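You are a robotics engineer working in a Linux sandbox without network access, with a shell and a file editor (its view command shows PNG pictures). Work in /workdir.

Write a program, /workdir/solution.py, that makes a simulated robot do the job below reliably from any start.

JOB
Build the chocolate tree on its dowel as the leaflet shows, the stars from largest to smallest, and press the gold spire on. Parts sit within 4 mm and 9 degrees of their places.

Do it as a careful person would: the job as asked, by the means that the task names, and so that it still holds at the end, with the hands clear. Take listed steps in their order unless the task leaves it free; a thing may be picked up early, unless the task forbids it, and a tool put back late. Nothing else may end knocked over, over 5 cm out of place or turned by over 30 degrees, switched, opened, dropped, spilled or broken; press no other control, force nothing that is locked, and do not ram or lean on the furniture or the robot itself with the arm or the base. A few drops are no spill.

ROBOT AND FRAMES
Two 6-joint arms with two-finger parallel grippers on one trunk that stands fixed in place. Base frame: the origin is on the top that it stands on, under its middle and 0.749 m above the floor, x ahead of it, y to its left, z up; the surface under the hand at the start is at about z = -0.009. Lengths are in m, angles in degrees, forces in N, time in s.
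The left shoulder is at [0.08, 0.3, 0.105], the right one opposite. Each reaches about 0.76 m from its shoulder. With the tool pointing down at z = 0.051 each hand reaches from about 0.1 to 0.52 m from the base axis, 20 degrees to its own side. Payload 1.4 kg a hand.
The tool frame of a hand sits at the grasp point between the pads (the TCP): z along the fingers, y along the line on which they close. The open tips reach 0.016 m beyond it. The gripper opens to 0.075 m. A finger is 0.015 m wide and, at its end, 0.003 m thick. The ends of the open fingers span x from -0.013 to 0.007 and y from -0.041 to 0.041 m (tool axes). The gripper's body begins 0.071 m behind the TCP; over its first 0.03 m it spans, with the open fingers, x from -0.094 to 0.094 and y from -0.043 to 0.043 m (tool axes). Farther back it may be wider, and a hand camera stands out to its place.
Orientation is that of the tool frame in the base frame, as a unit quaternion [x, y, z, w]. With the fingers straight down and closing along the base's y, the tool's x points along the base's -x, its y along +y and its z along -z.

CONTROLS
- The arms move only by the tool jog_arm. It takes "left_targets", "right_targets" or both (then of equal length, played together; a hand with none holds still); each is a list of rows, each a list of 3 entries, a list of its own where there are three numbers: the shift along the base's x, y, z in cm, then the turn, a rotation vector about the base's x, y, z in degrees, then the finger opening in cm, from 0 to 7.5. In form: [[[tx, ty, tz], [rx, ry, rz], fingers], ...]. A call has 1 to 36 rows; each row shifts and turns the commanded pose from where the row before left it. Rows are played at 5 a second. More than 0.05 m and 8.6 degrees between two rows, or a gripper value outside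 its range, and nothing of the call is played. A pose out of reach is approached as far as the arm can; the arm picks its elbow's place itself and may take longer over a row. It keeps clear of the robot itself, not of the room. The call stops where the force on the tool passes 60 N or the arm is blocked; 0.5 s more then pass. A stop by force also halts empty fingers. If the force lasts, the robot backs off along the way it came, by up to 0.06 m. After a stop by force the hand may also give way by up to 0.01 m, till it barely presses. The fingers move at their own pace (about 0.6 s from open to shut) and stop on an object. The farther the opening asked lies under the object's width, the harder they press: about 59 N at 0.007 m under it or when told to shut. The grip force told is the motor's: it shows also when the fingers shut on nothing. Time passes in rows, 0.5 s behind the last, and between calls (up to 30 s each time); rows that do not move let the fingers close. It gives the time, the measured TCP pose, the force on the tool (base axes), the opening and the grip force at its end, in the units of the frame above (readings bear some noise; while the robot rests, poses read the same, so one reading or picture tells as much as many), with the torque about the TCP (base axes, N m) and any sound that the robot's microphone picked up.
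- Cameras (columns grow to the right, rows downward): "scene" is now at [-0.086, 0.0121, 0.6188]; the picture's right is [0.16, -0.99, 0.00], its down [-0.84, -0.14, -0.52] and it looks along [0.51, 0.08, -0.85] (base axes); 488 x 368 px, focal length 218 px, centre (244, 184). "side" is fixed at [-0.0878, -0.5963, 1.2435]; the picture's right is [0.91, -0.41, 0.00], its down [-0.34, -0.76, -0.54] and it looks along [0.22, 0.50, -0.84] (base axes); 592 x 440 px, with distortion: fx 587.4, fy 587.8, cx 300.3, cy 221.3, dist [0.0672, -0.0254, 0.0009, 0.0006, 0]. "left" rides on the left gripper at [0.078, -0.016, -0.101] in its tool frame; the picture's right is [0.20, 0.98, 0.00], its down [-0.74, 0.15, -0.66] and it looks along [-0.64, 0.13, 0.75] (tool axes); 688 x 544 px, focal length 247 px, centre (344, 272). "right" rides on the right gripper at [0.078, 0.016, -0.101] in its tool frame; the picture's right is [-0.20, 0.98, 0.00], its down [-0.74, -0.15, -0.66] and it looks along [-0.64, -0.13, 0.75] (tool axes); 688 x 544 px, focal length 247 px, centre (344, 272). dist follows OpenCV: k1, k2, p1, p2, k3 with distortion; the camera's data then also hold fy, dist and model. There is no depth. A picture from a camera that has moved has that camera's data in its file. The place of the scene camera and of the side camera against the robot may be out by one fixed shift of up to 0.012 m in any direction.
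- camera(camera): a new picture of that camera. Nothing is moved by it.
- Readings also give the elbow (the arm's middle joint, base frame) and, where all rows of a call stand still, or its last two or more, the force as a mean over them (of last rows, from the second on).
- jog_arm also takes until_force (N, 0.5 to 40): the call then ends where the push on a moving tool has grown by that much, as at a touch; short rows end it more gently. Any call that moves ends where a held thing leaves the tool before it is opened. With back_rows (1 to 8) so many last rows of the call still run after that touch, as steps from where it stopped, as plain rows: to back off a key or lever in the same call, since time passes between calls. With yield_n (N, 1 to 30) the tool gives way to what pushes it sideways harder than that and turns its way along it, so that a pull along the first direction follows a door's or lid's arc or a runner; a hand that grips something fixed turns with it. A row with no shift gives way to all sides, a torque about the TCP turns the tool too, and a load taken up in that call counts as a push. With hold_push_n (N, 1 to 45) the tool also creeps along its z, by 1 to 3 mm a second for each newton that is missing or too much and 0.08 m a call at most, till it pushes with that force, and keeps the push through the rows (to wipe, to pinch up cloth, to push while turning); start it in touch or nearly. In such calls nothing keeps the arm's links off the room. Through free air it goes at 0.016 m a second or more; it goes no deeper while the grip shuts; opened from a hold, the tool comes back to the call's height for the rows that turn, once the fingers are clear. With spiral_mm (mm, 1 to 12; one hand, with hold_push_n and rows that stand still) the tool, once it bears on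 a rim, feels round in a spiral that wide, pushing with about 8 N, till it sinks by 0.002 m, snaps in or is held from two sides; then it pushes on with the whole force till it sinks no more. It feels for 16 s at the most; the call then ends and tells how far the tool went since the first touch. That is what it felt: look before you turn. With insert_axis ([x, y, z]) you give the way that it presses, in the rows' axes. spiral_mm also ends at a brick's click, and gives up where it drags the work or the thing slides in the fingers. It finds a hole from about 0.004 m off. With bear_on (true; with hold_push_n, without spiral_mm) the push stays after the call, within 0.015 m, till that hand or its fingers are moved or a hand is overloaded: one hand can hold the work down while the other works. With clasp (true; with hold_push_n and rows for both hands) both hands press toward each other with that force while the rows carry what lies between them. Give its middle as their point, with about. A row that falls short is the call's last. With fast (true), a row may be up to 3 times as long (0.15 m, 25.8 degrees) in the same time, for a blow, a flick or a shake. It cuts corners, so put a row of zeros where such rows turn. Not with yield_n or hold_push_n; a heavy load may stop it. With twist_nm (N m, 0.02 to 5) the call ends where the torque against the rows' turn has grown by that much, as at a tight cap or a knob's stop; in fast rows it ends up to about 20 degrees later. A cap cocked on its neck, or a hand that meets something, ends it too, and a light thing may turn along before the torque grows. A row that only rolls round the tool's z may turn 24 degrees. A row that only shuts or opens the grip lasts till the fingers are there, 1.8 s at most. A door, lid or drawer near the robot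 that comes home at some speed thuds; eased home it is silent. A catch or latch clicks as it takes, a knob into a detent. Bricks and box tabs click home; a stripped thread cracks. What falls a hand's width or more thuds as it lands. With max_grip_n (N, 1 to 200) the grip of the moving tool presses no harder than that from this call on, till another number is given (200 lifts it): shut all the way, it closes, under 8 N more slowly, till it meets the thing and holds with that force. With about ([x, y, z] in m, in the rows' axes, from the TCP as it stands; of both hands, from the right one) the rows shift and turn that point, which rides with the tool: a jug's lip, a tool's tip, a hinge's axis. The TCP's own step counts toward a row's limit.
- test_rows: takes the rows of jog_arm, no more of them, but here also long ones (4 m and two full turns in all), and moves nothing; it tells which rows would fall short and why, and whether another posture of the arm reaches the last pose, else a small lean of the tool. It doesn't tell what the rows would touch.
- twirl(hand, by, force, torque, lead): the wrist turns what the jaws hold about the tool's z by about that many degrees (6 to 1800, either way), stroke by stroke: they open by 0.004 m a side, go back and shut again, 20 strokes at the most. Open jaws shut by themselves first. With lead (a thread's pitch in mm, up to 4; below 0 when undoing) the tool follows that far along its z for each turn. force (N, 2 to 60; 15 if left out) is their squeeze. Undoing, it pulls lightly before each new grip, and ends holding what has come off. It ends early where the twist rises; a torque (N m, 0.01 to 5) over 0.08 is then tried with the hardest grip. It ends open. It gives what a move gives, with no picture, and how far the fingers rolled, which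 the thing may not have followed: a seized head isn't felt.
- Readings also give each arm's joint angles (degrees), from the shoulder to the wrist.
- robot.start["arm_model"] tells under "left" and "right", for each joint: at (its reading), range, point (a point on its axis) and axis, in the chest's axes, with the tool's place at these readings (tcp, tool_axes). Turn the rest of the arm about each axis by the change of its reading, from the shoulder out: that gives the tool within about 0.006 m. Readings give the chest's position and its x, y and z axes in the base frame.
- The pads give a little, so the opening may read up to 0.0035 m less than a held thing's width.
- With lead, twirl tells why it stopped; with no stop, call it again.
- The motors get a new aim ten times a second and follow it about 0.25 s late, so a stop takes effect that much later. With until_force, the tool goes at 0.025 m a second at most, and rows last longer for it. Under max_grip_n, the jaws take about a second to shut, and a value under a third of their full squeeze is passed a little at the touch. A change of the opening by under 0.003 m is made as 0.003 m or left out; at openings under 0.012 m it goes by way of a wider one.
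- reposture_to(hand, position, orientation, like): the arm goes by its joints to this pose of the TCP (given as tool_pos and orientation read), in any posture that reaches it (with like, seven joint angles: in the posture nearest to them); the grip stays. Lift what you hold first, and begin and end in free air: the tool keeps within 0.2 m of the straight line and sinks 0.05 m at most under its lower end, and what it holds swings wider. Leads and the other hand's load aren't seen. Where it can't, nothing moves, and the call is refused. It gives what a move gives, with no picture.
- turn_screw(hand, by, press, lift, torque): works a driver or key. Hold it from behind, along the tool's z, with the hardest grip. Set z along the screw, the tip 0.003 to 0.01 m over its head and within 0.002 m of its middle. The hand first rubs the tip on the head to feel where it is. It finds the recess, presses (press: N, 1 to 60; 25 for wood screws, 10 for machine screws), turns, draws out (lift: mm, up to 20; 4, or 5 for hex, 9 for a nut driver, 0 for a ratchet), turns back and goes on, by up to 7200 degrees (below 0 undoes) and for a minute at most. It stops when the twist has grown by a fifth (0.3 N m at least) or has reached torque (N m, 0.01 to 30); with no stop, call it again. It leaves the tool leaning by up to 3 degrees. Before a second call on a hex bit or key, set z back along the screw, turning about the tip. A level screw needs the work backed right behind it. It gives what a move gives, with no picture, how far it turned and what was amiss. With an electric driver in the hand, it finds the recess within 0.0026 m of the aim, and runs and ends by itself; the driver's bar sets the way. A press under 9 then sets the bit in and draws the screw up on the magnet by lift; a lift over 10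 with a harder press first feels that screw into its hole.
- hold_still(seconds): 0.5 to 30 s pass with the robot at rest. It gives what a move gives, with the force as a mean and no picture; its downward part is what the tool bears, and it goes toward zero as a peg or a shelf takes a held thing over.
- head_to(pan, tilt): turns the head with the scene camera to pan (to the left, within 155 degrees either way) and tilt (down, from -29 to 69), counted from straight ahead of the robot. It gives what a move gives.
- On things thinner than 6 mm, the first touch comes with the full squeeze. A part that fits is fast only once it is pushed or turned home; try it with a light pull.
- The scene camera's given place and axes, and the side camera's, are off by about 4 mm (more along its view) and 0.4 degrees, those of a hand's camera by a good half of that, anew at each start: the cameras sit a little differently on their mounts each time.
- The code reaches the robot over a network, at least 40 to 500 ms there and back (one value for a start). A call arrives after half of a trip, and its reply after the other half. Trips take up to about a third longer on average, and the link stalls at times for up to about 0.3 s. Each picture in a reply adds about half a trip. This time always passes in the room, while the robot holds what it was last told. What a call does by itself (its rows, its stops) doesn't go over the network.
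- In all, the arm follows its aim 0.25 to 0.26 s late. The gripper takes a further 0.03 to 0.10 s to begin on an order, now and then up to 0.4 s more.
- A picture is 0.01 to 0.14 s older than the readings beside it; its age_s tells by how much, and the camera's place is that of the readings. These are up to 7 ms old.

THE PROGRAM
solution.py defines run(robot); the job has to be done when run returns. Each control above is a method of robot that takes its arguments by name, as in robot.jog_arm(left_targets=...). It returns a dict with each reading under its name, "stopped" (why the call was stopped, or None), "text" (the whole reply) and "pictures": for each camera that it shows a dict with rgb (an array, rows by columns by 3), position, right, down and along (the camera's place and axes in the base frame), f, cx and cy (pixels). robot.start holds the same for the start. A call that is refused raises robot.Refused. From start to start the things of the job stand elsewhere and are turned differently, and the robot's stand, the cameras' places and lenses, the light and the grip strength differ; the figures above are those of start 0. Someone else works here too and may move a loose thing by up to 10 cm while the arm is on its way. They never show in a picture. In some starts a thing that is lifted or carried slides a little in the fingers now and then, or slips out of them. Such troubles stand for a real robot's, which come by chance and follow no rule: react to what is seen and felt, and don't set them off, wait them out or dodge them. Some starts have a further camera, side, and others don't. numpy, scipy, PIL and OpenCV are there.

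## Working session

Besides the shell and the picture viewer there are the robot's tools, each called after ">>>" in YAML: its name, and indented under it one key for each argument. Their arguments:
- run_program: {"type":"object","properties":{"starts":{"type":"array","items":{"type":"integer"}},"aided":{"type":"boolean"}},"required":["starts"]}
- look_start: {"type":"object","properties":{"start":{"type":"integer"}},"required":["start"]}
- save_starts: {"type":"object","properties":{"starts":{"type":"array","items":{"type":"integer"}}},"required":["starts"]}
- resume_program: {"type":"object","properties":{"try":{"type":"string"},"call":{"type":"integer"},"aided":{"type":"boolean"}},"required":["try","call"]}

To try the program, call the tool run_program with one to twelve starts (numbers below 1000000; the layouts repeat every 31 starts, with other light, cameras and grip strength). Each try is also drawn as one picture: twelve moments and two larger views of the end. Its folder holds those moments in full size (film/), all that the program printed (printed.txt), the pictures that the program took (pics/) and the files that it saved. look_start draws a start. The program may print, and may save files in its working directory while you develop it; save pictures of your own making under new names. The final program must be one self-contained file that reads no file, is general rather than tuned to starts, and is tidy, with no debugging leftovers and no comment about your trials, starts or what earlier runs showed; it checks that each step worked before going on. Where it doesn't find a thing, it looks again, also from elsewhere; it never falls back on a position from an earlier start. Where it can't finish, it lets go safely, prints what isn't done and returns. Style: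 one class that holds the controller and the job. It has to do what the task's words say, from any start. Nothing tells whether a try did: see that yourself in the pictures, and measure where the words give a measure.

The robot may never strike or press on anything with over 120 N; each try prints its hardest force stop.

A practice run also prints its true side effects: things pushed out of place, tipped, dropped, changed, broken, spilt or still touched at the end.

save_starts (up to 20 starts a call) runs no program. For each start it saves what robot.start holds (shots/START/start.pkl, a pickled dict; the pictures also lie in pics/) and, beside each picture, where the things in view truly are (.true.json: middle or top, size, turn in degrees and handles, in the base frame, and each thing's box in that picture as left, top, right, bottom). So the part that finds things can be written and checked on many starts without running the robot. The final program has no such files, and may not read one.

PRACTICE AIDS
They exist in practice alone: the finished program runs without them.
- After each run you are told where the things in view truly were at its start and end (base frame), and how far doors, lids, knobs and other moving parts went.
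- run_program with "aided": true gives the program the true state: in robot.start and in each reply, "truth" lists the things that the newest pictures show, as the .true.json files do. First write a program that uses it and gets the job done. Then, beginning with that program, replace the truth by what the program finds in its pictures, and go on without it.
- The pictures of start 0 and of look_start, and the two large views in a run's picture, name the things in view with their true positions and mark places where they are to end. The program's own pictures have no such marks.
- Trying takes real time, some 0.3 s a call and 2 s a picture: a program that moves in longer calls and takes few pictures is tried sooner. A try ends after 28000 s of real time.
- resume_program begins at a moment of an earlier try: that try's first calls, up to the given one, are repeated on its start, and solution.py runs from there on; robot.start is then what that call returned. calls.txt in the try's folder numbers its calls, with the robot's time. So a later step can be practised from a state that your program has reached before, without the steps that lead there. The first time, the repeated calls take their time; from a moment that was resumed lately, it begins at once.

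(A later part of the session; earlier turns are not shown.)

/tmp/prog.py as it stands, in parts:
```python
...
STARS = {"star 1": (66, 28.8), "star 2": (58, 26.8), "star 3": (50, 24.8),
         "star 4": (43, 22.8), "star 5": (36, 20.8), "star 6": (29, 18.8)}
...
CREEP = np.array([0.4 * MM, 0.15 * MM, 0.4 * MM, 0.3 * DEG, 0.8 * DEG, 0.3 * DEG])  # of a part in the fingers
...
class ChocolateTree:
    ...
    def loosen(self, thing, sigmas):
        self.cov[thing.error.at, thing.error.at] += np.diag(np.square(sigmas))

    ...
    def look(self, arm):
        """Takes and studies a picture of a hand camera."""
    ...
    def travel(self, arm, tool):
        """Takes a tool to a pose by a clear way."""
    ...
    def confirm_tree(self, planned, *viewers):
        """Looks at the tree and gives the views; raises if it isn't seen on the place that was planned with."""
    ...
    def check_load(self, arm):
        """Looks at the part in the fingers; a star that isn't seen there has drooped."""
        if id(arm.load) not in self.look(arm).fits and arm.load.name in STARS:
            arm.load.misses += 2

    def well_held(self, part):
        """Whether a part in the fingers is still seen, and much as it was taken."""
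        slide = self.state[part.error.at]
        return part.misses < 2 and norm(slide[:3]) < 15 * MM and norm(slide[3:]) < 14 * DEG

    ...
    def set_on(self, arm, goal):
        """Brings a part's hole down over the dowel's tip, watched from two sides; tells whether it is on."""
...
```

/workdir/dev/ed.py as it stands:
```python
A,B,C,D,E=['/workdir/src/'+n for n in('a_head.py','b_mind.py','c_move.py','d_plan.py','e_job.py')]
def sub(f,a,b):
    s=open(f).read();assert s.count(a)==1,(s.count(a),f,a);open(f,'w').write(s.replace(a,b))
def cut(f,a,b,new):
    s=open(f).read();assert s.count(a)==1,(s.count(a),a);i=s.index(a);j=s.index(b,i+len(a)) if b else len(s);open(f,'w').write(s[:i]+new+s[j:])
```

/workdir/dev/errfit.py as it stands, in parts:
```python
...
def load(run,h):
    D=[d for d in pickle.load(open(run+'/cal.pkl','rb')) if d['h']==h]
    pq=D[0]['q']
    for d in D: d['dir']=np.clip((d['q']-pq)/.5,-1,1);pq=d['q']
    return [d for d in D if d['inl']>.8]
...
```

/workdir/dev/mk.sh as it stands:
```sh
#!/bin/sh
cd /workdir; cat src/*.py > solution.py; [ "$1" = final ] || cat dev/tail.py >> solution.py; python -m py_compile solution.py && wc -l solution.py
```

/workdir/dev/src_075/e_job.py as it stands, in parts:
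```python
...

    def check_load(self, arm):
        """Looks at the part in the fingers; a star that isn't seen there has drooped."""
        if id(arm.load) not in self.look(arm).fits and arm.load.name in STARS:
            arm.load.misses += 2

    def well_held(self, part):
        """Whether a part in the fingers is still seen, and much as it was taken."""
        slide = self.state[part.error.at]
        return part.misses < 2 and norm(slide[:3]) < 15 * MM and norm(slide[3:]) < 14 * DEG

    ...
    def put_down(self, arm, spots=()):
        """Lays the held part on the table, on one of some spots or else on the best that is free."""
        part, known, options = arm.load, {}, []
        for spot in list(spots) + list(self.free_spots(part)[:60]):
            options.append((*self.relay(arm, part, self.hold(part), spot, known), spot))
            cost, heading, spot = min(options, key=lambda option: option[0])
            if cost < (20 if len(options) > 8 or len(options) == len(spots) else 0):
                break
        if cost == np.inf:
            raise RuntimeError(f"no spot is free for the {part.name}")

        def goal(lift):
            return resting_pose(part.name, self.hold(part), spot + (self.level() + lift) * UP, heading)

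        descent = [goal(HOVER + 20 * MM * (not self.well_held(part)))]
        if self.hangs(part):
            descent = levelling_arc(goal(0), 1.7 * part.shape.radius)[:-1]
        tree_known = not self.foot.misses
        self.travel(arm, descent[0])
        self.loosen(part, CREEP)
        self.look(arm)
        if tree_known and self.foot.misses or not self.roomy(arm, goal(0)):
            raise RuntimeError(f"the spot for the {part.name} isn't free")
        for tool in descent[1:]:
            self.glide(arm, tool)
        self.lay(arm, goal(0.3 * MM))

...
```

>>> resume_program:
  try: "074_start256"
  call: 125

```text
start 256: the program ran to its end; ended at 266 s after 91 calls; force stops 0; side effects: none; picture: runs/076_start256/film.png
truly, at the start (base frame, m): marble tree foot middle [0.493, -0.149, 0.102], turned -22.0 degrees; chocolate trunk middle [0.212, 0.097, 0.012], turned -54.0 degrees; chocolate star middle [0.399, -0.431, 0.005], turned -133.0 degrees; white chocolate ring middle [0.259, 0.174, 0.006], turned 57.0 degrees; chocolate star middle [0.373, 0.047, 0.005], turned -101.0 degrees; white chocolate ring middle [0.374, 0.197, 0.006], turned 178.0 degrees; chocolate star middle [0.252, 0.392, 0.005], turned 38.0 degrees; white chocolate ring middle [0.248, -0.436, 0.006], turned 70.0 degrees; chocolate star middle [0.184, -0.084, 0.005], turned 85.0 degrees; white chocolate ring middle [0.29, -0.081, 0.006], turned -101.0 degrees; chocolate star middle [0.454, 0.277, 0.005], turned 65.0 degrees; white chocolate ring middle [0.483, 0.366, 0.006], turned 83.0 degrees; chocolate star middle [0.078, -0.129, 0.005], turned 34.0 degrees; gold spire middle [0.274, -0.295, 0.012], turned 178.0 degrees; chocolate tree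 leaflet middle [0.645, 0.195, 0.132], turned -93.0 degrees
truly, at the end (base frame, m): marble tree foot middle [0.493, -0.149, 0.102], turned -22.0 degrees; chocolate trunk middle [0.493, -0.149, 0.036], turned -79.0 degrees; chocolate star middle [0.492, -0.149, 0.055], turned -111.0 degrees; white chocolate ring middle [0.259, 0.174, 0.006], turned 57.0 degrees; chocolate star middle [0.373, 0.047, 0.005], turned -101.0 degrees; white chocolate ring middle [0.374, 0.197, 0.006], turned 178.0 degrees; chocolate star middle [0.252, 0.392, 0.005], turned 38.0 degrees; white chocolate ring middle [0.248, -0.436, 0.006], turned 70.0 degrees; chocolate star middle [0.184, -0.084, 0.005], turned 85.0 degrees; white chocolate ring middle [0.29, -0.081, 0.006], turned -101.0 degrees; chocolate star middle [0.454, 0.277, 0.005], turned 65.0 degrees; white chocolate ring middle [0.483, 0.366, 0.006], turned 83.0 degrees; chocolate star middle [0.078, -0.129, 0.005], turned 34.0 degrees; gold spire middle [0.274, -0.295, 0.012], turned 178.0 degrees
lead after stop [-0.2 -1.1  4.4 -3.3 -0.1 -0.1]
before resync 4 [-0.5 -0.4  0.3 -0.3 -0.1  0.1]
before resync 5 [-0.5 -0.4  0.3 -0.2 -0.1  0.1]
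lag 5 [0. 0. 0. 0. 0. 0.]
lag 11 [ 0.3  0.2 -0.1 -0.4  0.5  0.2]
lag 14 [-0.   0.4 -0.1 -0.7 -0.6 -0.7]
Trouble: the star 1 isn't where it was.
lag 17 [-0.2  0.2 -0.1  0.1 -0.6 -0.2]
lag 22 [ 0.3  0.5 -0.4 -0.1 -0.3 -0.6]
lag 55 [ 0.2  0.5 -0.5  0.1 -0.5 -0.6]
lag 89 [0.4 0.2 0.  0.  0.2 0.4]
Not done: these parts aren't on the tree: ring, star 2, ring, star 3, ring, star 4, ring, star 5, ring, star 6, spire
stack 2 snapped False calls 89 pics 12 clock 265.6 cpu 5
```

```bash
cd /workdir; sh dev/mk.sh; df -h /workdir | tail -1
```

```text
2237 solution.py
/dev/vda        252G   23G   59G  28% /
```

>>> run_program:
  starts: [277,278,279,280,281,282,283,284,285,286,287,288]

```text
start 277: the program ran to its end; ended at 1157 s after 1023 calls; force stops 0; side effects: none; picture: runs/077_start277/film.png
truly, at the start (base frame, m): marble tree foot middle [0.377, 0.009, 0.097], turned -104.0 degrees; chocolate trunk middle [0.23, 0.122, 0.007], turned 108.0 degrees; chocolate star middle [0.36, -0.426, 0.0], turned -45.0 degrees; white chocolate ring middle [0.477, 0.305, 0.001], turned 61.0 degrees; chocolate star middle [0.402, 0.204, 0.0], turned -82.0 degrees; white chocolate ring middle [0.201, -0.09, 0.001], turned -68.0 degrees; chocolate star middle [0.272, 0.429, 0.0], turned -64.0 degrees; white chocolate ring middle [0.38, -0.299, 0.001], turned 28.0 degrees; chocolate star middle [0.379, -0.169, 0.0], turned 67.0 degrees; white chocolate ring middle [0.092, -0.18, 0.001], turned 61.0 degrees; chocolate star middle [0.211, 0.275, 0.0], turned 3.0 degrees; white chocolate ring middle [0.501, 0.221, 0.001], turned 62.0 degrees; chocolate star middle [0.276, -0.234, 0.0], turned -98.0 degrees; gold spire middle [0.532, -0.114, 0.008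], turned -45.0 degrees; chocolate tree leaflet middle [0.635, 0.326, 0.127], turned -91.0 degrees
truly, at the end (base frame, m): marble tree foot middle [0.462, 0.02, 0.097], turned -103.0 degrees; chocolate trunk middle [0.463, 0.021, 0.031], turned 73.0 degrees; chocolate star middle [0.462, 0.021, 0.05], turned 8.0 degrees; white chocolate ring middle [0.462, 0.021, 0.115], turned 20.0 degrees; chocolate star middle [0.462, 0.021, 0.076], turned -140.0 degrees; white chocolate ring middle [0.462, 0.021, 0.089], turned -32.0 degrees; chocolate star middle [0.462, 0.02, 0.102], turned -171.0 degrees; white chocolate ring middle [0.463, 0.02, 0.141], turned 66.0 degrees; chocolate star middle [0.462, 0.02, 0.128], turned 38.0 degrees; white chocolate ring middle [0.462, 0.02, 0.167], turned 155.0 degrees; chocolate star middle [0.463, 0.02, 0.154], turned -51.0 degrees; white chocolate ring middle [0.462, 0.02, 0.063], turned 53.0 degrees; chocolate star middle [0.462, 0.02, 0.18], turned -82.0 degrees; gold spire middle [0.462, 0.02, 0.221], turned -126.0 degrees; chocolate tree leaflet middle [0.635, 0.326, 0.127], turned -91.0 degrees
stack 13 snapped True calls 1023 pics 186 clock 1157.4 cpu 63

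start 278: the program ran to its end; ended at 1360 s after 1096 calls; force stops 0; side effects: none; picture: runs/077_start278/film.png
truly, at the start (base frame, m): marble tree foot middle [0.369, -0.043, 0.095], turned -86.0 degrees; chocolate trunk middle [0.138, -0.124, 0.005], turned 170.0 degrees; chocolate star middle [0.412, -0.315, -0.002], turned -93.0 degrees; white chocolate ring middle [0.394, 0.372, -0.001], turned -53.0 degrees; chocolate star middle [0.412, 0.147, -0.002], turned -61.0 degrees; white chocolate ring middle [0.466, -0.169, -0.001], turned -85.0 degrees; chocolate star middle [0.215, 0.295, -0.002], turned 162.0 degrees; white chocolate ring middle [0.522, -0.245, -0.001], turned -115.0 degrees; chocolate star middle [0.607, -0.156, -0.002], turned 178.0 degrees; white chocolate ring middle [0.584, -0.273, -0.001], turned -133.0 degrees; chocolate star middle [0.471, 0.328, -0.002], turned -170.0 degrees; white chocolate ring middle [0.525, -0.033, -0.001], turned 56.0 degrees; chocolate star middle [0.351, -0.459, -0.002], turned -1.0 degrees; gold spire middle [0.504, -0.104, 0.006], turned 158.0 degrees; chocolate tree leaflet middle [0.658, 0.197, 0.125], turned -90.0 degrees
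truly, at the end (base frame, m): marble tree foot middle [0.371, -0.041, 0.095], turned -86.0 degrees; chocolate trunk middle [0.371, -0.041, 0.029], turned -150.0 degrees; chocolate star middle [0.37, -0.041, 0.048], turned -49.0 degrees; white chocolate ring middle [0.371, -0.041, 0.165], turned -118.0 degrees; chocolate star middle [0.371, -0.041, 0.074], turned -80.0 degrees; white chocolate ring middle [0.371, -0.041, 0.087], turned -63.0 degrees; chocolate star middle [0.37, -0.041, 0.1], turned 71.0 degrees; white chocolate ring middle [0.371, -0.041, 0.113], turned -56.0 degrees; chocolate star middle [0.371, -0.041, 0.126], turned -139.0 degrees; white chocolate ring middle [0.371, -0.041, 0.139], turned -79.0 degrees; chocolate star middle [0.371, -0.041, 0.152], turned -169.0 degrees; white chocolate ring middle [0.371, -0.041, 0.061], turned 37.0 degrees; chocolate star middle [0.37, -0.041, 0.178], turned 40.0 degrees; gold spire middle [0.371, -0.041, 0.219], turned 165.0 degrees
Trouble: the star 3 isn't where it was.
stack 13 snapped True calls 1096 pics 190 clock 1359.6 cpu 88

start 279: the program ran to its end; ended at 1070 s after 942 calls; force stops 0; side effects: none; picture: runs/077_start279/film.png
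truly, at the start (base frame, m): marble tree foot middle [0.32, 0.118, 0.094], turned -64.0 degrees; chocolate trunk middle [0.288, -0.029, 0.004], turned -113.0 degrees; chocolate star middle [0.533, -0.142, -0.003], turned -158.0 degrees; white chocolate ring middle [0.215, -0.08, -0.002], turned 97.0 degrees; chocolate star middle [0.374, 0.404, -0.003], turned -86.0 degrees; white chocolate ring middle [0.453, 0.098, -0.002], turned 10.0 degrees; chocolate star middle [0.21, 0.465, -0.003], turned 109.0 degrees; white chocolate ring middle [0.416, -0.136, -0.002], turned 171.0 degrees; chocolate star middle [0.222, -0.166, -0.003], turned 36.0 degrees; white chocolate ring middle [0.372, -0.263, -0.002], turned 44.0 degrees; chocolate star middle [0.087, 0.161, -0.003], turned -155.0 degrees; white chocolate ring middle [0.39, 0.555, -0.002], turned -32.0 degrees; chocolate star middle [0.389, -0.344, -0.003], turned -57.0 degrees; gold spire middle [0.478, 0.167, 0.005], turned -25.0 degrees; chocolate tree leaflet middle [0.619, 0.388, 0.124], turned -86.0 degrees
truly, at the end (base frame, m): marble tree foot middle [0.32, 0.117, 0.094], turned -64.0 degrees; chocolate trunk middle [0.32, 0.117, 0.028], turned -107.0 degrees; chocolate star middle [0.32, 0.117, 0.047], turned -88.0 degrees; white chocolate ring middle [0.32, 0.118, 0.086], turned 150.0 degrees; chocolate star middle [0.32, 0.117, 0.073], turned -120.0 degrees; white chocolate ring middle [0.32, 0.117, 0.06], turned -8.0 degrees; chocolate star middle [0.32, 0.117, 0.099], turned -29.0 degrees; chocolate star middle [0.32, 0.117, 0.125], turned 61.0 degrees; white chocolate ring middle [0.32, 0.118, 0.138], turned 104.0 degrees; chocolate star middle [0.32, 0.118, 0.151], turned 151.0 degrees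; white chocolate ring middle [0.32, 0.118, 0.164], turned -107.0 degrees; chocolate star middle [0.32, 0.117, 0.177], turned 6.0 degrees; gold spire middle [0.32, 0.117, 0.218], turned -134.0 degrees; chocolate tree leaflet middle [0.619, 0.388, 0.124], turned -86.0 degrees
stack 13 snapped True calls 942 pics 181 clock 1070.3 cpu 75

start 280: the program ran to its end; ended at 1216 s after 1046 calls; force stops 0; side effects: none; picture: runs/077_start280/film.png
truly, at the start (base frame, m): marble tree foot middle [0.288, -0.028, 0.095], turned 142.0 degrees; chocolate trunk middle [0.342, 0.177, 0.005], turned 67.0 degrees; chocolate star middle [0.184, -0.213, -0.002], turned -170.0 degrees; white chocolate ring middle [0.357, 0.417, -0.001], turned -143.0 degrees; chocolate star middle [0.445, 0.235, -0.002], turned -143.0 degrees; white chocolate ring middle [0.469, 0.002, -0.001], turned 42.0 degrees; chocolate star middle [0.548, 0.442, -0.002], turned -107.0 degrees; white chocolate ring middle [0.417, 0.064, -0.001], turned -44.0 degrees; chocolate star middle [0.235, 0.227, -0.002], turned -160.0 degrees; white chocolate ring middle [0.477, -0.174, -0.001], turned -168.0 degrees; chocolate star middle [0.661, 0.231, -0.002], turned 167.0 degrees; white chocolate ring middle [0.612, 0.138, -0.001], turned 148.0 degrees; chocolate star middle [0.038, 0.102, -0.002], turned -180.0 degrees; gold spire middle [0.09, -0.055, 0.006], turned 70.0 degrees; chocolate tree leaflet middle [0.76, 0.088, 0.125], turned -134.0 degrees
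truly, at the end (base frame, m): marble tree foot middle [0.287, -0.028, 0.095], turned 142.0 degrees; chocolate trunk middle [0.288, -0.028, 0.029], turned 86.0 degrees; chocolate star middle [0.287, -0.029, 0.048], turned -139.0 degrees; white chocolate ring middle [0.287, -0.028, 0.165], turned 137.0 degrees; chocolate star middle [0.287, -0.028, 0.074], turned 131.0 degrees; white chocolate ring middle [0.287, -0.028, 0.087], turned 25.0 degrees; chocolate star middle [0.287, -0.028, 0.1], turned 160.0 degrees; white chocolate ring middle [0.287, -0.028, 0.061], turned -65.0 degrees; chocolate star middle [0.287, -0.028, 0.126], turned -170.0 degrees; white chocolate ring middle [0.288, -0.028, 0.113], turned -117.0 degrees; chocolate star middle [0.287, -0.028, 0.152], turned 100.0 degrees; white chocolate ring middle [0.288, -0.028, 0.139], turned 128.0 degrees; chocolate star middle [0.287, -0.028, 0.178], turned -110.0 degrees; gold spire middle [0.287, -0.028, 0.219], turned 140.0 degrees
Trouble: the star 4 slipped out of the fingers.
stack 13 snapped True calls 1046 pics 183 clock 1216.2 cpu 80

start 281: the program ran to its end; ended at 1117 s after 962 calls; force stops 0; side effects: none; picture: runs/077_start281/film.png
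truly, at the start (base frame, m): marble tree foot middle [0.343, 0.17, 0.098], turned -82.0 degrees; chocolate trunk middle [0.532, 0.109, 0.008], turned 160.0 degrees; chocolate star middle [0.553, -0.166, 0.001], turned 32.0 degrees; white chocolate ring middle [0.166, 0.076, 0.002], turned -118.0 degrees; chocolate star middle [0.395, 0.363, 0.001], turned 116.0 degrees; white chocolate ring middle [0.615, 0.032, 0.002], turned -136.0 degrees; chocolate star middle [0.181, 0.477, 0.001], turned 144.0 degrees; white chocolate ring middle [0.378, -0.114, 0.002], turned 166.0 degrees; chocolate star middle [0.386, -0.001, 0.001], turned -86.0 degrees; white chocolate ring middle [0.28, 0.034, 0.002], turned -115.0 degrees; chocolate star middle [0.445, 0.539, 0.001], turned -170.0 degrees; white chocolate ring middle [0.202, 0.197, 0.002], turned -179.0 degrees; chocolate star middle [0.284, -0.276, 0.001], turned 164.0 degrees; gold spire middle [0.468, 0.103, 0.008], turned -83.0 degrees; chocolate tree leaflet middle [0.626, 0.412, 0.127], turned -88.0 degrees
truly, at the end (base frame, m): marble tree foot middle [0.343, 0.171, 0.098], turned -82.0 degrees; chocolate trunk middle [0.343, 0.171, 0.032], turned -160.0 degrees; chocolate star middle [0.342, 0.171, 0.051], turned 91.0 degrees; white chocolate ring middle [0.343, 0.17, 0.116], turned -64.0 degrees; chocolate star middle [0.343, 0.17, 0.077], turned 60.0 degrees; white chocolate ring middle [0.343, 0.17, 0.167], turned -111.0 degrees; chocolate star middle [0.342, 0.171, 0.103], turned 30.0 degrees; chocolate star middle [0.343, 0.171, 0.129], turned -120.0 degrees; white chocolate ring middle [0.342, 0.171, 0.09], turned -87.0 degrees; chocolate star middle [0.343, 0.17, 0.154], turned 150.0 degrees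; white chocolate ring middle [0.343, 0.171, 0.064], turned -166.0 degrees; chocolate star middle [0.343, 0.17, 0.18], turned -180.0 degrees; gold spire middle [0.343, 0.171, 0.221], turned -179.0 degrees; chocolate tree leaflet middle [0.626, 0.412, 0.127], turned -88.0 degrees
stack 13 snapped True calls 962 pics 171 clock 1116.7 cpu 65

start 282: the program ran to its end; ended at 1171 s after 956 calls; force stops 0; side effects: none; picture: runs/077_start282/film.png
truly, at the start (base frame, m): marble tree foot middle [0.339, -0.125, 0.095], turned -92.0 degrees; chocolate trunk middle [0.121, -0.177, 0.004], turned 58.0 degrees; chocolate star middle [0.473, -0.478, -0.003], turned -101.0 degrees; white chocolate ring middle [0.218, 0.24, -0.002], turned 20.0 degrees; chocolate star middle [0.254, 0.077, -0.003], turned 91.0 degrees; white chocolate ring middle [0.488, -0.138, -0.002], turned 82.0 degrees; chocolate star middle [0.378, 0.094, -0.003], turned 2.0 degrees; white chocolate ring middle [0.351, -0.335, -0.002], turned 93.0 degrees; chocolate star middle [0.231, -0.388, -0.003], turned -122.0 degrees; white chocolate ring middle [0.239, -0.239, -0.002], turned -73.0 degrees; chocolate star middle [0.405, 0.284, -0.003], turned 92.0 degrees; white chocolate ring middle [0.591, -0.202, -0.002], turned 39.0 degrees; chocolate star middle [0.447, -0.293, -0.003], turned -63.0 degrees; gold spire middle [0.233, -0.087, 0.005], turned -127.0 degrees; chocolate tree leaflet middle [0.664, 0.119, 0.124], turned -92.0 degrees
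truly, at the end (base frame, m): marble tree foot middle [0.339, -0.124, 0.095], turned -92.0 degrees; chocolate trunk middle [0.338, -0.124, 0.028], turned 104.0 degrees; chocolate star middle [0.339, -0.124, 0.047], turned -60.0 degrees; white chocolate ring middle [0.338, -0.125, 0.164], turned -25.0 degrees; chocolate star middle [0.338, -0.125, 0.073], turned 90.0 degrees; white chocolate ring middle [0.339, -0.125, 0.06], turned 97.0 degrees; chocolate star middle [0.339, -0.125, 0.099], turned 0.0 degrees; white chocolate ring middle [0.338, -0.125, 0.112], turned 138.0 degrees; chocolate star middle [0.339, -0.125, 0.125], turned -30.0 degrees; white chocolate ring middle [0.339, -0.125, 0.086], turned -88.0 degrees; chocolate star middle [0.339, -0.124, 0.151], turned 59.0 degrees; white chocolate ring middle [0.338, -0.124, 0.138], turned 73.0 degrees; chocolate star middle [0.338, -0.124, 0.177], turned -31.0 degrees; gold spire middle [0.339, -0.124, 0.218], turned 177.0 degrees
stack 13 snapped True calls 956 pics 175 clock 1170.9 cpu 67

start 283: the program ran to its end; ended at 1263 s after 1035 calls; force stops 0; side effects: none; picture: runs/077_start283/film.png
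truly, at the start (base frame, m): marble tree foot middle [0.315, -0.068, 0.099], turned 97.0 degrees; chocolate trunk middle [0.459, -0.16, 0.009], turned 59.0 degrees; chocolate star middle [0.271, -0.459, 0.002], turned 85.0 degrees; white chocolate ring middle [0.255, -0.195, 0.003], turned -89.0 degrees; chocolate star middle [0.216, 0.125, 0.002], turned -11.0 degrees; white chocolate ring middle [0.19, 0.007, 0.003], turned -112.0 degrees; chocolate star middle [0.296, 0.314, 0.002], turned 85.0 degrees; white chocolate ring middle [0.126, -0.423, 0.003], turned -148.0 degrees; chocolate star middle [0.437, -0.26, 0.002], turned -32.0 degrees; white chocolate ring middle [0.313, -0.341, 0.003], turned 72.0 degrees; chocolate star middle [0.403, 0.201, 0.002], turned -50.0 degrees; white chocolate ring middle [0.394, 0.113, 0.003], turned 24.0 degrees; chocolate star middle [0.051, -0.162, 0.002], turned 38.0 degrees; gold spire middle [0.159, -0.144, 0.01], turned -177.0 degrees; chocolate tree leaflet middle [0.597, 0.132, 0.129], turned -96.0 degrees
truly, at the end (base frame, m): marble tree foot middle [0.315, -0.067, 0.099], turned 97.0 degrees; chocolate trunk middle [0.315, -0.067, 0.033], turned 71.0 degrees; chocolate star middle [0.315, -0.067, 0.052], turned -162.0 degrees; white chocolate ring middle [0.316, -0.067, 0.065], turned -89.0 degrees; chocolate star middle [0.315, -0.066, 0.078], turned -71.0 degrees; white chocolate ring middle [0.315, -0.066, 0.091], turned -115.0 degrees; chocolate star middle [0.315, -0.066, 0.104], turned -41.0 degrees; white chocolate ring middle [0.315, -0.066, 0.169], turned 36.0 degrees; chocolate star middle [0.315, -0.066, 0.13], turned -11.0 degrees; white chocolate ring middle [0.316, -0.066, 0.143], turned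 137.0 degrees; chocolate star middle [0.315, -0.066, 0.156], turned -101.0 degrees; white chocolate ring middle [0.315, -0.067, 0.117], turned 44.0 degrees; chocolate star middle [0.315, -0.067, 0.182], turned 109.0 degrees; gold spire middle [0.315, -0.067, 0.223], turned -125.0 degrees; chocolate tree leaflet middle [0.597, 0.132, 0.129], turned -96.0 degrees
Trouble: the star 1 drooped in the fingers.
Trouble: the star 1 drooped in the fingers.
stack 13 snapped True calls 1035 pics 184 clock 1263.0 cpu 73

start 284: the program ran to its end; ended at 1175 s after 1005 calls; force stops 0; side effects: none; picture: runs/077_start284/film.png
truly, at the start (base frame, m): marble tree foot middle [0.289, -0.058, 0.095], turned -90.0 degrees; chocolate trunk middle [0.184, 0.175, 0.005], turned 6.0 degrees; chocolate star middle [0.393, -0.367, -0.002], turned 27.0 degrees; white chocolate ring middle [0.341, 0.182, -0.001], turned -24.0 degrees; chocolate star middle [0.382, 0.087, -0.002], turned -4.0 degrees; white chocolate ring middle [0.434, -0.056, -0.001], turned -169.0 degrees; chocolate star middle [0.247, 0.318, -0.002], turned -166.0 degrees; white chocolate ring middle [0.41, -0.13, -0.001], turned 31.0 degrees; chocolate star middle [0.302, -0.214, -0.002], turned -96.0 degrees; white chocolate ring middle [0.487, -0.152, -0.001], turned -73.0 degrees; chocolate star middle [0.374, 0.268, -0.002], turned -172.0 degrees; white chocolate ring middle [0.264, 0.194, -0.001], turned 145.0 degrees; chocolate star middle [0.376, -0.531, -0.002], turned -17.0 degrees; gold spire middle [0.154, -0.227, 0.006], turned 40.0 degrees; chocolate tree leaflet middle [0.611, 0.209, 0.125], turned -92.0 degrees
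truly, at the end (base frame, m): marble tree foot middle [0.287, -0.046, 0.095], turned -90.0 degrees; chocolate trunk middle [0.287, -0.046, 0.029], turned -30.0 degrees; chocolate star middle [0.287, -0.047, 0.048], turned 80.0 degrees; white chocolate ring middle [0.287, -0.046, 0.139], turned -38.0 degrees; chocolate star middle [0.287, -0.046, 0.074], turned 49.0 degrees; chocolate star middle [0.287, -0.046, 0.1], turned 134.0 degrees; chocolate star middle [0.287, -0.046, 0.126], turned -18.0 degrees; white chocolate ring middle [0.287, -0.046, 0.113], turned -38.0 degrees; chocolate star middle [0.287, -0.047, 0.152], turned 132.0 degrees; white chocolate ring middle [0.287, -0.047, 0.165], turned 114.0 degrees; chocolate star middle [0.288, -0.047, 0.178], turned 100.0 degrees; gold spire middle [0.287, -0.046, 0.219], turned 107.0 degrees; chocolate tree leaflet middle [0.611, 0.209, 0.125], turned -92.0 degrees
Trouble: the trunk slipped out of the fingers.
Trouble: the star 5 isn't where it was.
Trouble: the right arm has no clear way.
stack 13 snapped True calls 1005 pics 177 clock 1175.3 cpu 81

start 285: the program ran to its end; ended at 1589 s after 1318 calls; force stops 0; side effects: none; picture: runs/077_start285/film.png
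truly, at the start (base frame, m): marble tree foot middle [0.363, -0.026, 0.103], turned -80.0 degrees; chocolate trunk middle [0.211, 0.078, 0.013], turned -56.0 degrees; chocolate star middle [0.574, -0.191, 0.006], turned -9.0 degrees; white chocolate ring middle [0.134, -0.041, 0.007], turned -7.0 degrees; chocolate star middle [0.307, 0.197, 0.006], turned -90.0 degrees; white chocolate ring middle [0.184, 0.166, 0.007], turned 103.0 degrees; chocolate star middle [0.289, 0.357, 0.006], turned 39.0 degrees; white chocolate ring middle [0.239, -0.241, 0.007], turned 33.0 degrees; chocolate star middle [0.397, -0.178, 0.006], turned -157.0 degrees; white chocolate ring middle [0.472, -0.33, 0.007], turned -97.0 degrees; chocolate star middle [0.413, 0.3, 0.006], turned -82.0 degrees; white chocolate ring middle [0.568, 0.023, 0.007], turned -143.0 degrees; chocolate star middle [0.279, -0.432, 0.006], turned 162.0 degrees; gold spire middle [0.478, 0.026, 0.013], turned -72.0 degrees; chocolate tree leaflet middle [0.563, 0.322, 0.132], turned -85.0 degrees
truly, at the end (base frame, m): marble tree foot middle [0.361, -0.028, 0.103], turned -80.0 degrees; chocolate trunk middle [0.361, -0.028, 0.037], turned -105.0 degrees; chocolate star middle [0.36, -0.028, 0.056], turned 9.0 degrees; white chocolate ring middle [0.361, -0.028, 0.094], turned 18.0 degrees; chocolate star middle [0.36, -0.028, 0.082], turned -80.0 degrees; white chocolate ring middle [0.361, -0.028, 0.146], turned 68.0 degrees; chocolate star middle [0.36, -0.028, 0.107], turned -50.0 degrees; white chocolate ring middle [0.361, -0.028, 0.12], turned 68.0 degrees; chocolate star middle [0.36, -0.028, 0.133], turned -80.0 degrees; white chocolate ring middle [0.361, -0.028, 0.172], turned -42.0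 degrees; chocolate star middle [0.361, -0.028, 0.159], turned -110.0 degrees; white chocolate ring middle [0.361, -0.027, 0.069], turned -162.0 degrees; chocolate star middle [0.194, 0.003, 0.006], turned -149.0 degrees; gold spire middle [0.478, 0.026, 0.013], turned -72.0 degrees; chocolate tree leaflet middle [0.563, 0.322, 0.132], turned -85.0 degrees
Trouble: the star 6 didn't go onto the dowel.
Trouble: the star 6 didn't go onto the dowel.
Trouble: the star 6 didn't go onto the dowel.
Trouble: the star 6 didn't go onto the dowel.
Trouble: the star 6 didn't go onto the dowel.
Trouble: the star 6 didn't go onto the dowel.
Trouble: the star 6 didn't go onto the dowel.
Trouble: the star 6 didn't go onto the dowel.
Trouble: the star 6 didn't go onto the dowel.
Trouble: the star 6 didn't go onto the dowel.
Trouble: the star 6 didn't go onto the dowel.
Trouble: the star 6 didn't go onto the dowel.
Not done: these parts aren't on the tree: star 6, spire
stack 11 snapped False calls 1318 pics 258 clock 1588.7 cpu 93

start 286: the program ran to its end; ended at 1254 s after 1138 calls; force stops 0; side effects: none; picture: runs/077_start286/film.png
truly, at the start (base frame, m): marble tree foot middle [0.41, 0.102, 0.097], turned -166.0 degrees; chocolate trunk middle [0.272, 0.278, 0.007], turned 114.0 degrees; chocolate star middle [0.241, -0.266, 0.0], turned -13.0 degrees; white chocolate ring middle [0.426, 0.369, 0.001], turned 114.0 degrees; chocolate star middle [0.555, 0.243, 0.0], turned -149.0 degrees; white chocolate ring middle [0.184, 0.155, 0.001], turned 78.0 degrees; chocolate star middle [0.396, 0.478, 0.0], turned -50.0 degrees; white chocolate ring middle [0.473, -0.132, 0.001], turned -122.0 degrees; chocolate star middle [0.267, -0.02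, 0.0], turned -168.0 degrees; white chocolate ring middle [0.438, -0.081, 0.001], turned 25.0 degrees; chocolate star middle [0.628, 0.383, 0.0], turned 140.0 degrees; white chocolate ring middle [0.607, 0.112, 0.001], turned 63.0 degrees; chocolate star middle [0.12, -0.145, 0.0], turned 58.0 degrees; gold spire middle [0.508, -0.039, 0.008], turned 69.0 degrees; chocolate tree leaflet middle [0.789, 0.092, 0.127], turned -136.0 degrees
truly, at the end (base frame, m): marble tree foot middle [0.41, 0.102, 0.097], turned -166.0 degrees; chocolate trunk middle [0.411, 0.103, 0.031], turned 74.0 degrees; chocolate star middle [0.41, 0.103, 0.05], turned 60.0 degrees; white chocolate ring middle [0.411, 0.102, 0.167], turned 74.0 degrees; chocolate star middle [0.41, 0.102, 0.076], turned -151.0 degrees; white chocolate ring middle [0.411, 0.103, 0.115], turned 154.0 degrees; chocolate star middle [0.411, 0.102, 0.102], turned -121.0 degrees; white chocolate ring middle [0.41, 0.103, 0.141], turned -106.0 degrees; chocolate star middle [0.41, 0.102, 0.128], turned -92.0 degrees; white chocolate ring middle [0.41, 0.102, 0.063], turned 44.0 degrees; chocolate star middle [0.411, 0.102, 0.154], turned 119.0 degrees; white chocolate ring middle [0.411, 0.102, 0.089], turned 77.0 degrees; chocolate star middle [0.411, 0.103, 0.18], turned 149.0 degrees; gold spire middle [0.41, 0.102, 0.221], turned 138.0 degrees
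Trouble: the star 1 isn't where it was.
Trouble: the star 4 slipped out of the fingers.
stack 13 snapped True calls 1138 pics 191 clock 1253.8 cpu 84

start 287: the program ran to its end; ended at 1271 s after 1185 calls; force stops 0; side effects: none; picture: runs/077_start287/film.png
truly, at the start (base frame, m): marble tree foot middle [0.493, -0.149, 0.102], turned -22.0 degrees; chocolate trunk middle [0.212, 0.097, 0.012], turned -54.0 degrees; chocolate star middle [0.399, -0.431, 0.005], turned -133.0 degrees; white chocolate ring middle [0.259, 0.174, 0.006], turned 57.0 degrees; chocolate star middle [0.373, 0.047, 0.005], turned -101.0 degrees; white chocolate ring middle [0.374, 0.197, 0.006], turned 178.0 degrees; chocolate star middle [0.252, 0.392, 0.005], turned 38.0 degrees; white chocolate ring middle [0.248, -0.436, 0.006], turned 70.0 degrees; chocolate star middle [0.184, -0.084, 0.005], turned 85.0 degrees; white chocolate ring middle [0.29, -0.081, 0.006], turned -101.0 degrees; chocolate star middle [0.454, 0.277, 0.005], turned 65.0 degrees; white chocolate ring middle [0.483, 0.366, 0.006], turned 83.0 degrees; chocolate star middle [0.078, -0.129, 0.005], turned 34.0 degrees; gold spire middle [0.274, -0.295, 0.012], turned 178.0 degrees; chocolate tree leaflet middle [0.645, 0.195, 0.132], turned -93.0 degrees
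truly, at the end (base frame, m): marble tree foot middle [0.495, -0.148, 0.102], turned -22.0 degrees; chocolate trunk middle [0.496, -0.147, 0.036], turned -78.0 degrees; chocolate star middle [0.495, -0.148, 0.055], turned -71.0 degrees; white chocolate ring middle [0.495, -0.148, 0.146], turned 2.0 degrees; chocolate star middle [0.495, -0.148, 0.081], turned -101.0 degrees; white chocolate ring middle [0.495, -0.148, 0.094], turned 137.0 degrees; chocolate star middle [0.495, -0.148, 0.107], turned -131.0 degrees; white chocolate ring middle [0.495, -0.148, 0.12], turned 90.0 degrees; chocolate star middle [0.495, -0.148, 0.133], turned 19.0 degrees; white chocolate ring middle [0.496, -0.147, 0.068], turned -127.0 degrees; chocolate star middle [0.495, -0.148, 0.159], turned -11.0 degrees; white chocolate ring middle [0.495, -0.147, 0.172], turned 4.0 degrees; chocolate star middle [0.495, -0.147, 0.185], turned 78.0 degrees; gold spire middle [0.495, -0.148, 0.225], turned -161.0 degrees
Trouble: the trunk slipped out of the fingers.
stack 13 snapped True calls 1185 pics 190 clock 1271.4 cpu 71

start 288: the program ran to its end; ended at 1145 s after 1088 calls; force stops 0; side effects: none; picture: runs/077_start288/film.png
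truly, at the start (base frame, m): marble tree foot middle [0.299, 0.092, 0.098], turned -179.0 degrees; chocolate trunk middle [0.359, 0.489, 0.007], turned 98.0 degrees; chocolate star middle [0.535, -0.162, 0.0], turned 145.0 degrees; white chocolate ring middle [0.495, 0.126, 0.001], turned 122.0 degrees; chocolate star middle [0.25, 0.284, 0.0], turned -5.0 degrees; white chocolate ring middle [0.276, -0.178, 0.001], turned -75.0 degrees; chocolate star middle [0.44, 0.292, 0.0], turned 172.0 degrees; white chocolate ring middle [0.331, -0.184, 0.001], turned 131.0 degrees; chocolate star middle [0.416, -0.327, 0.0], turned 173.0 degrees; white chocolate ring middle [0.271, -0.053, 0.001], turned 141.0 degrees; chocolate star middle [0.514, 0.431, 0.0], turned 113.0 degrees; white chocolate ring middle [0.482, 0.054, 0.001], turned 73.0 degrees; chocolate star middle [0.144, -0.171, 0.0], turned -145.0 degrees; gold spire middle [0.548, -0.022, 0.008], turned -180.0 degrees; chocolate tree leaflet middle [0.676, 0.233, 0.127], turned -93.0 degrees
truly, at the end (base frame, m): marble tree foot middle [0.299, 0.091, 0.098], turned -179.0 degrees; chocolate trunk middle [0.299, 0.091, 0.031], turned 28.0 degrees; chocolate star middle [0.299, 0.091, 0.05], turned -150.0 degrees; white chocolate ring middle [0.299, 0.092, 0.115], turned 113.0 degrees; chocolate star middle [0.299, 0.091, 0.076], turned 180.0 degrees; white chocolate ring middle [0.299, 0.091, 0.141], turned -41.0 degrees; chocolate star middle [0.299, 0.091, 0.102], turned 90.0 degrees; white chocolate ring middle [0.299, 0.092, 0.167], turned 151.0 degrees; chocolate star middle [0.299, 0.091, 0.128], turned 180.0 degrees; white chocolate ring middle [0.299, 0.09, 0.063], turned 147.0 degrees;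 chocolate star middle [0.3, 0.092, 0.154], turned 32.0 degrees; white chocolate ring middle [0.299, 0.092, 0.089], turned 104.0 degrees; chocolate star middle [0.299, 0.091, 0.18], turned -60.0 degrees; gold spire middle [0.299, 0.091, 0.221], turned -133.0 degrees
stack 13 snapped True calls 1088 pics 181 clock 1145.0 cpu 74
```

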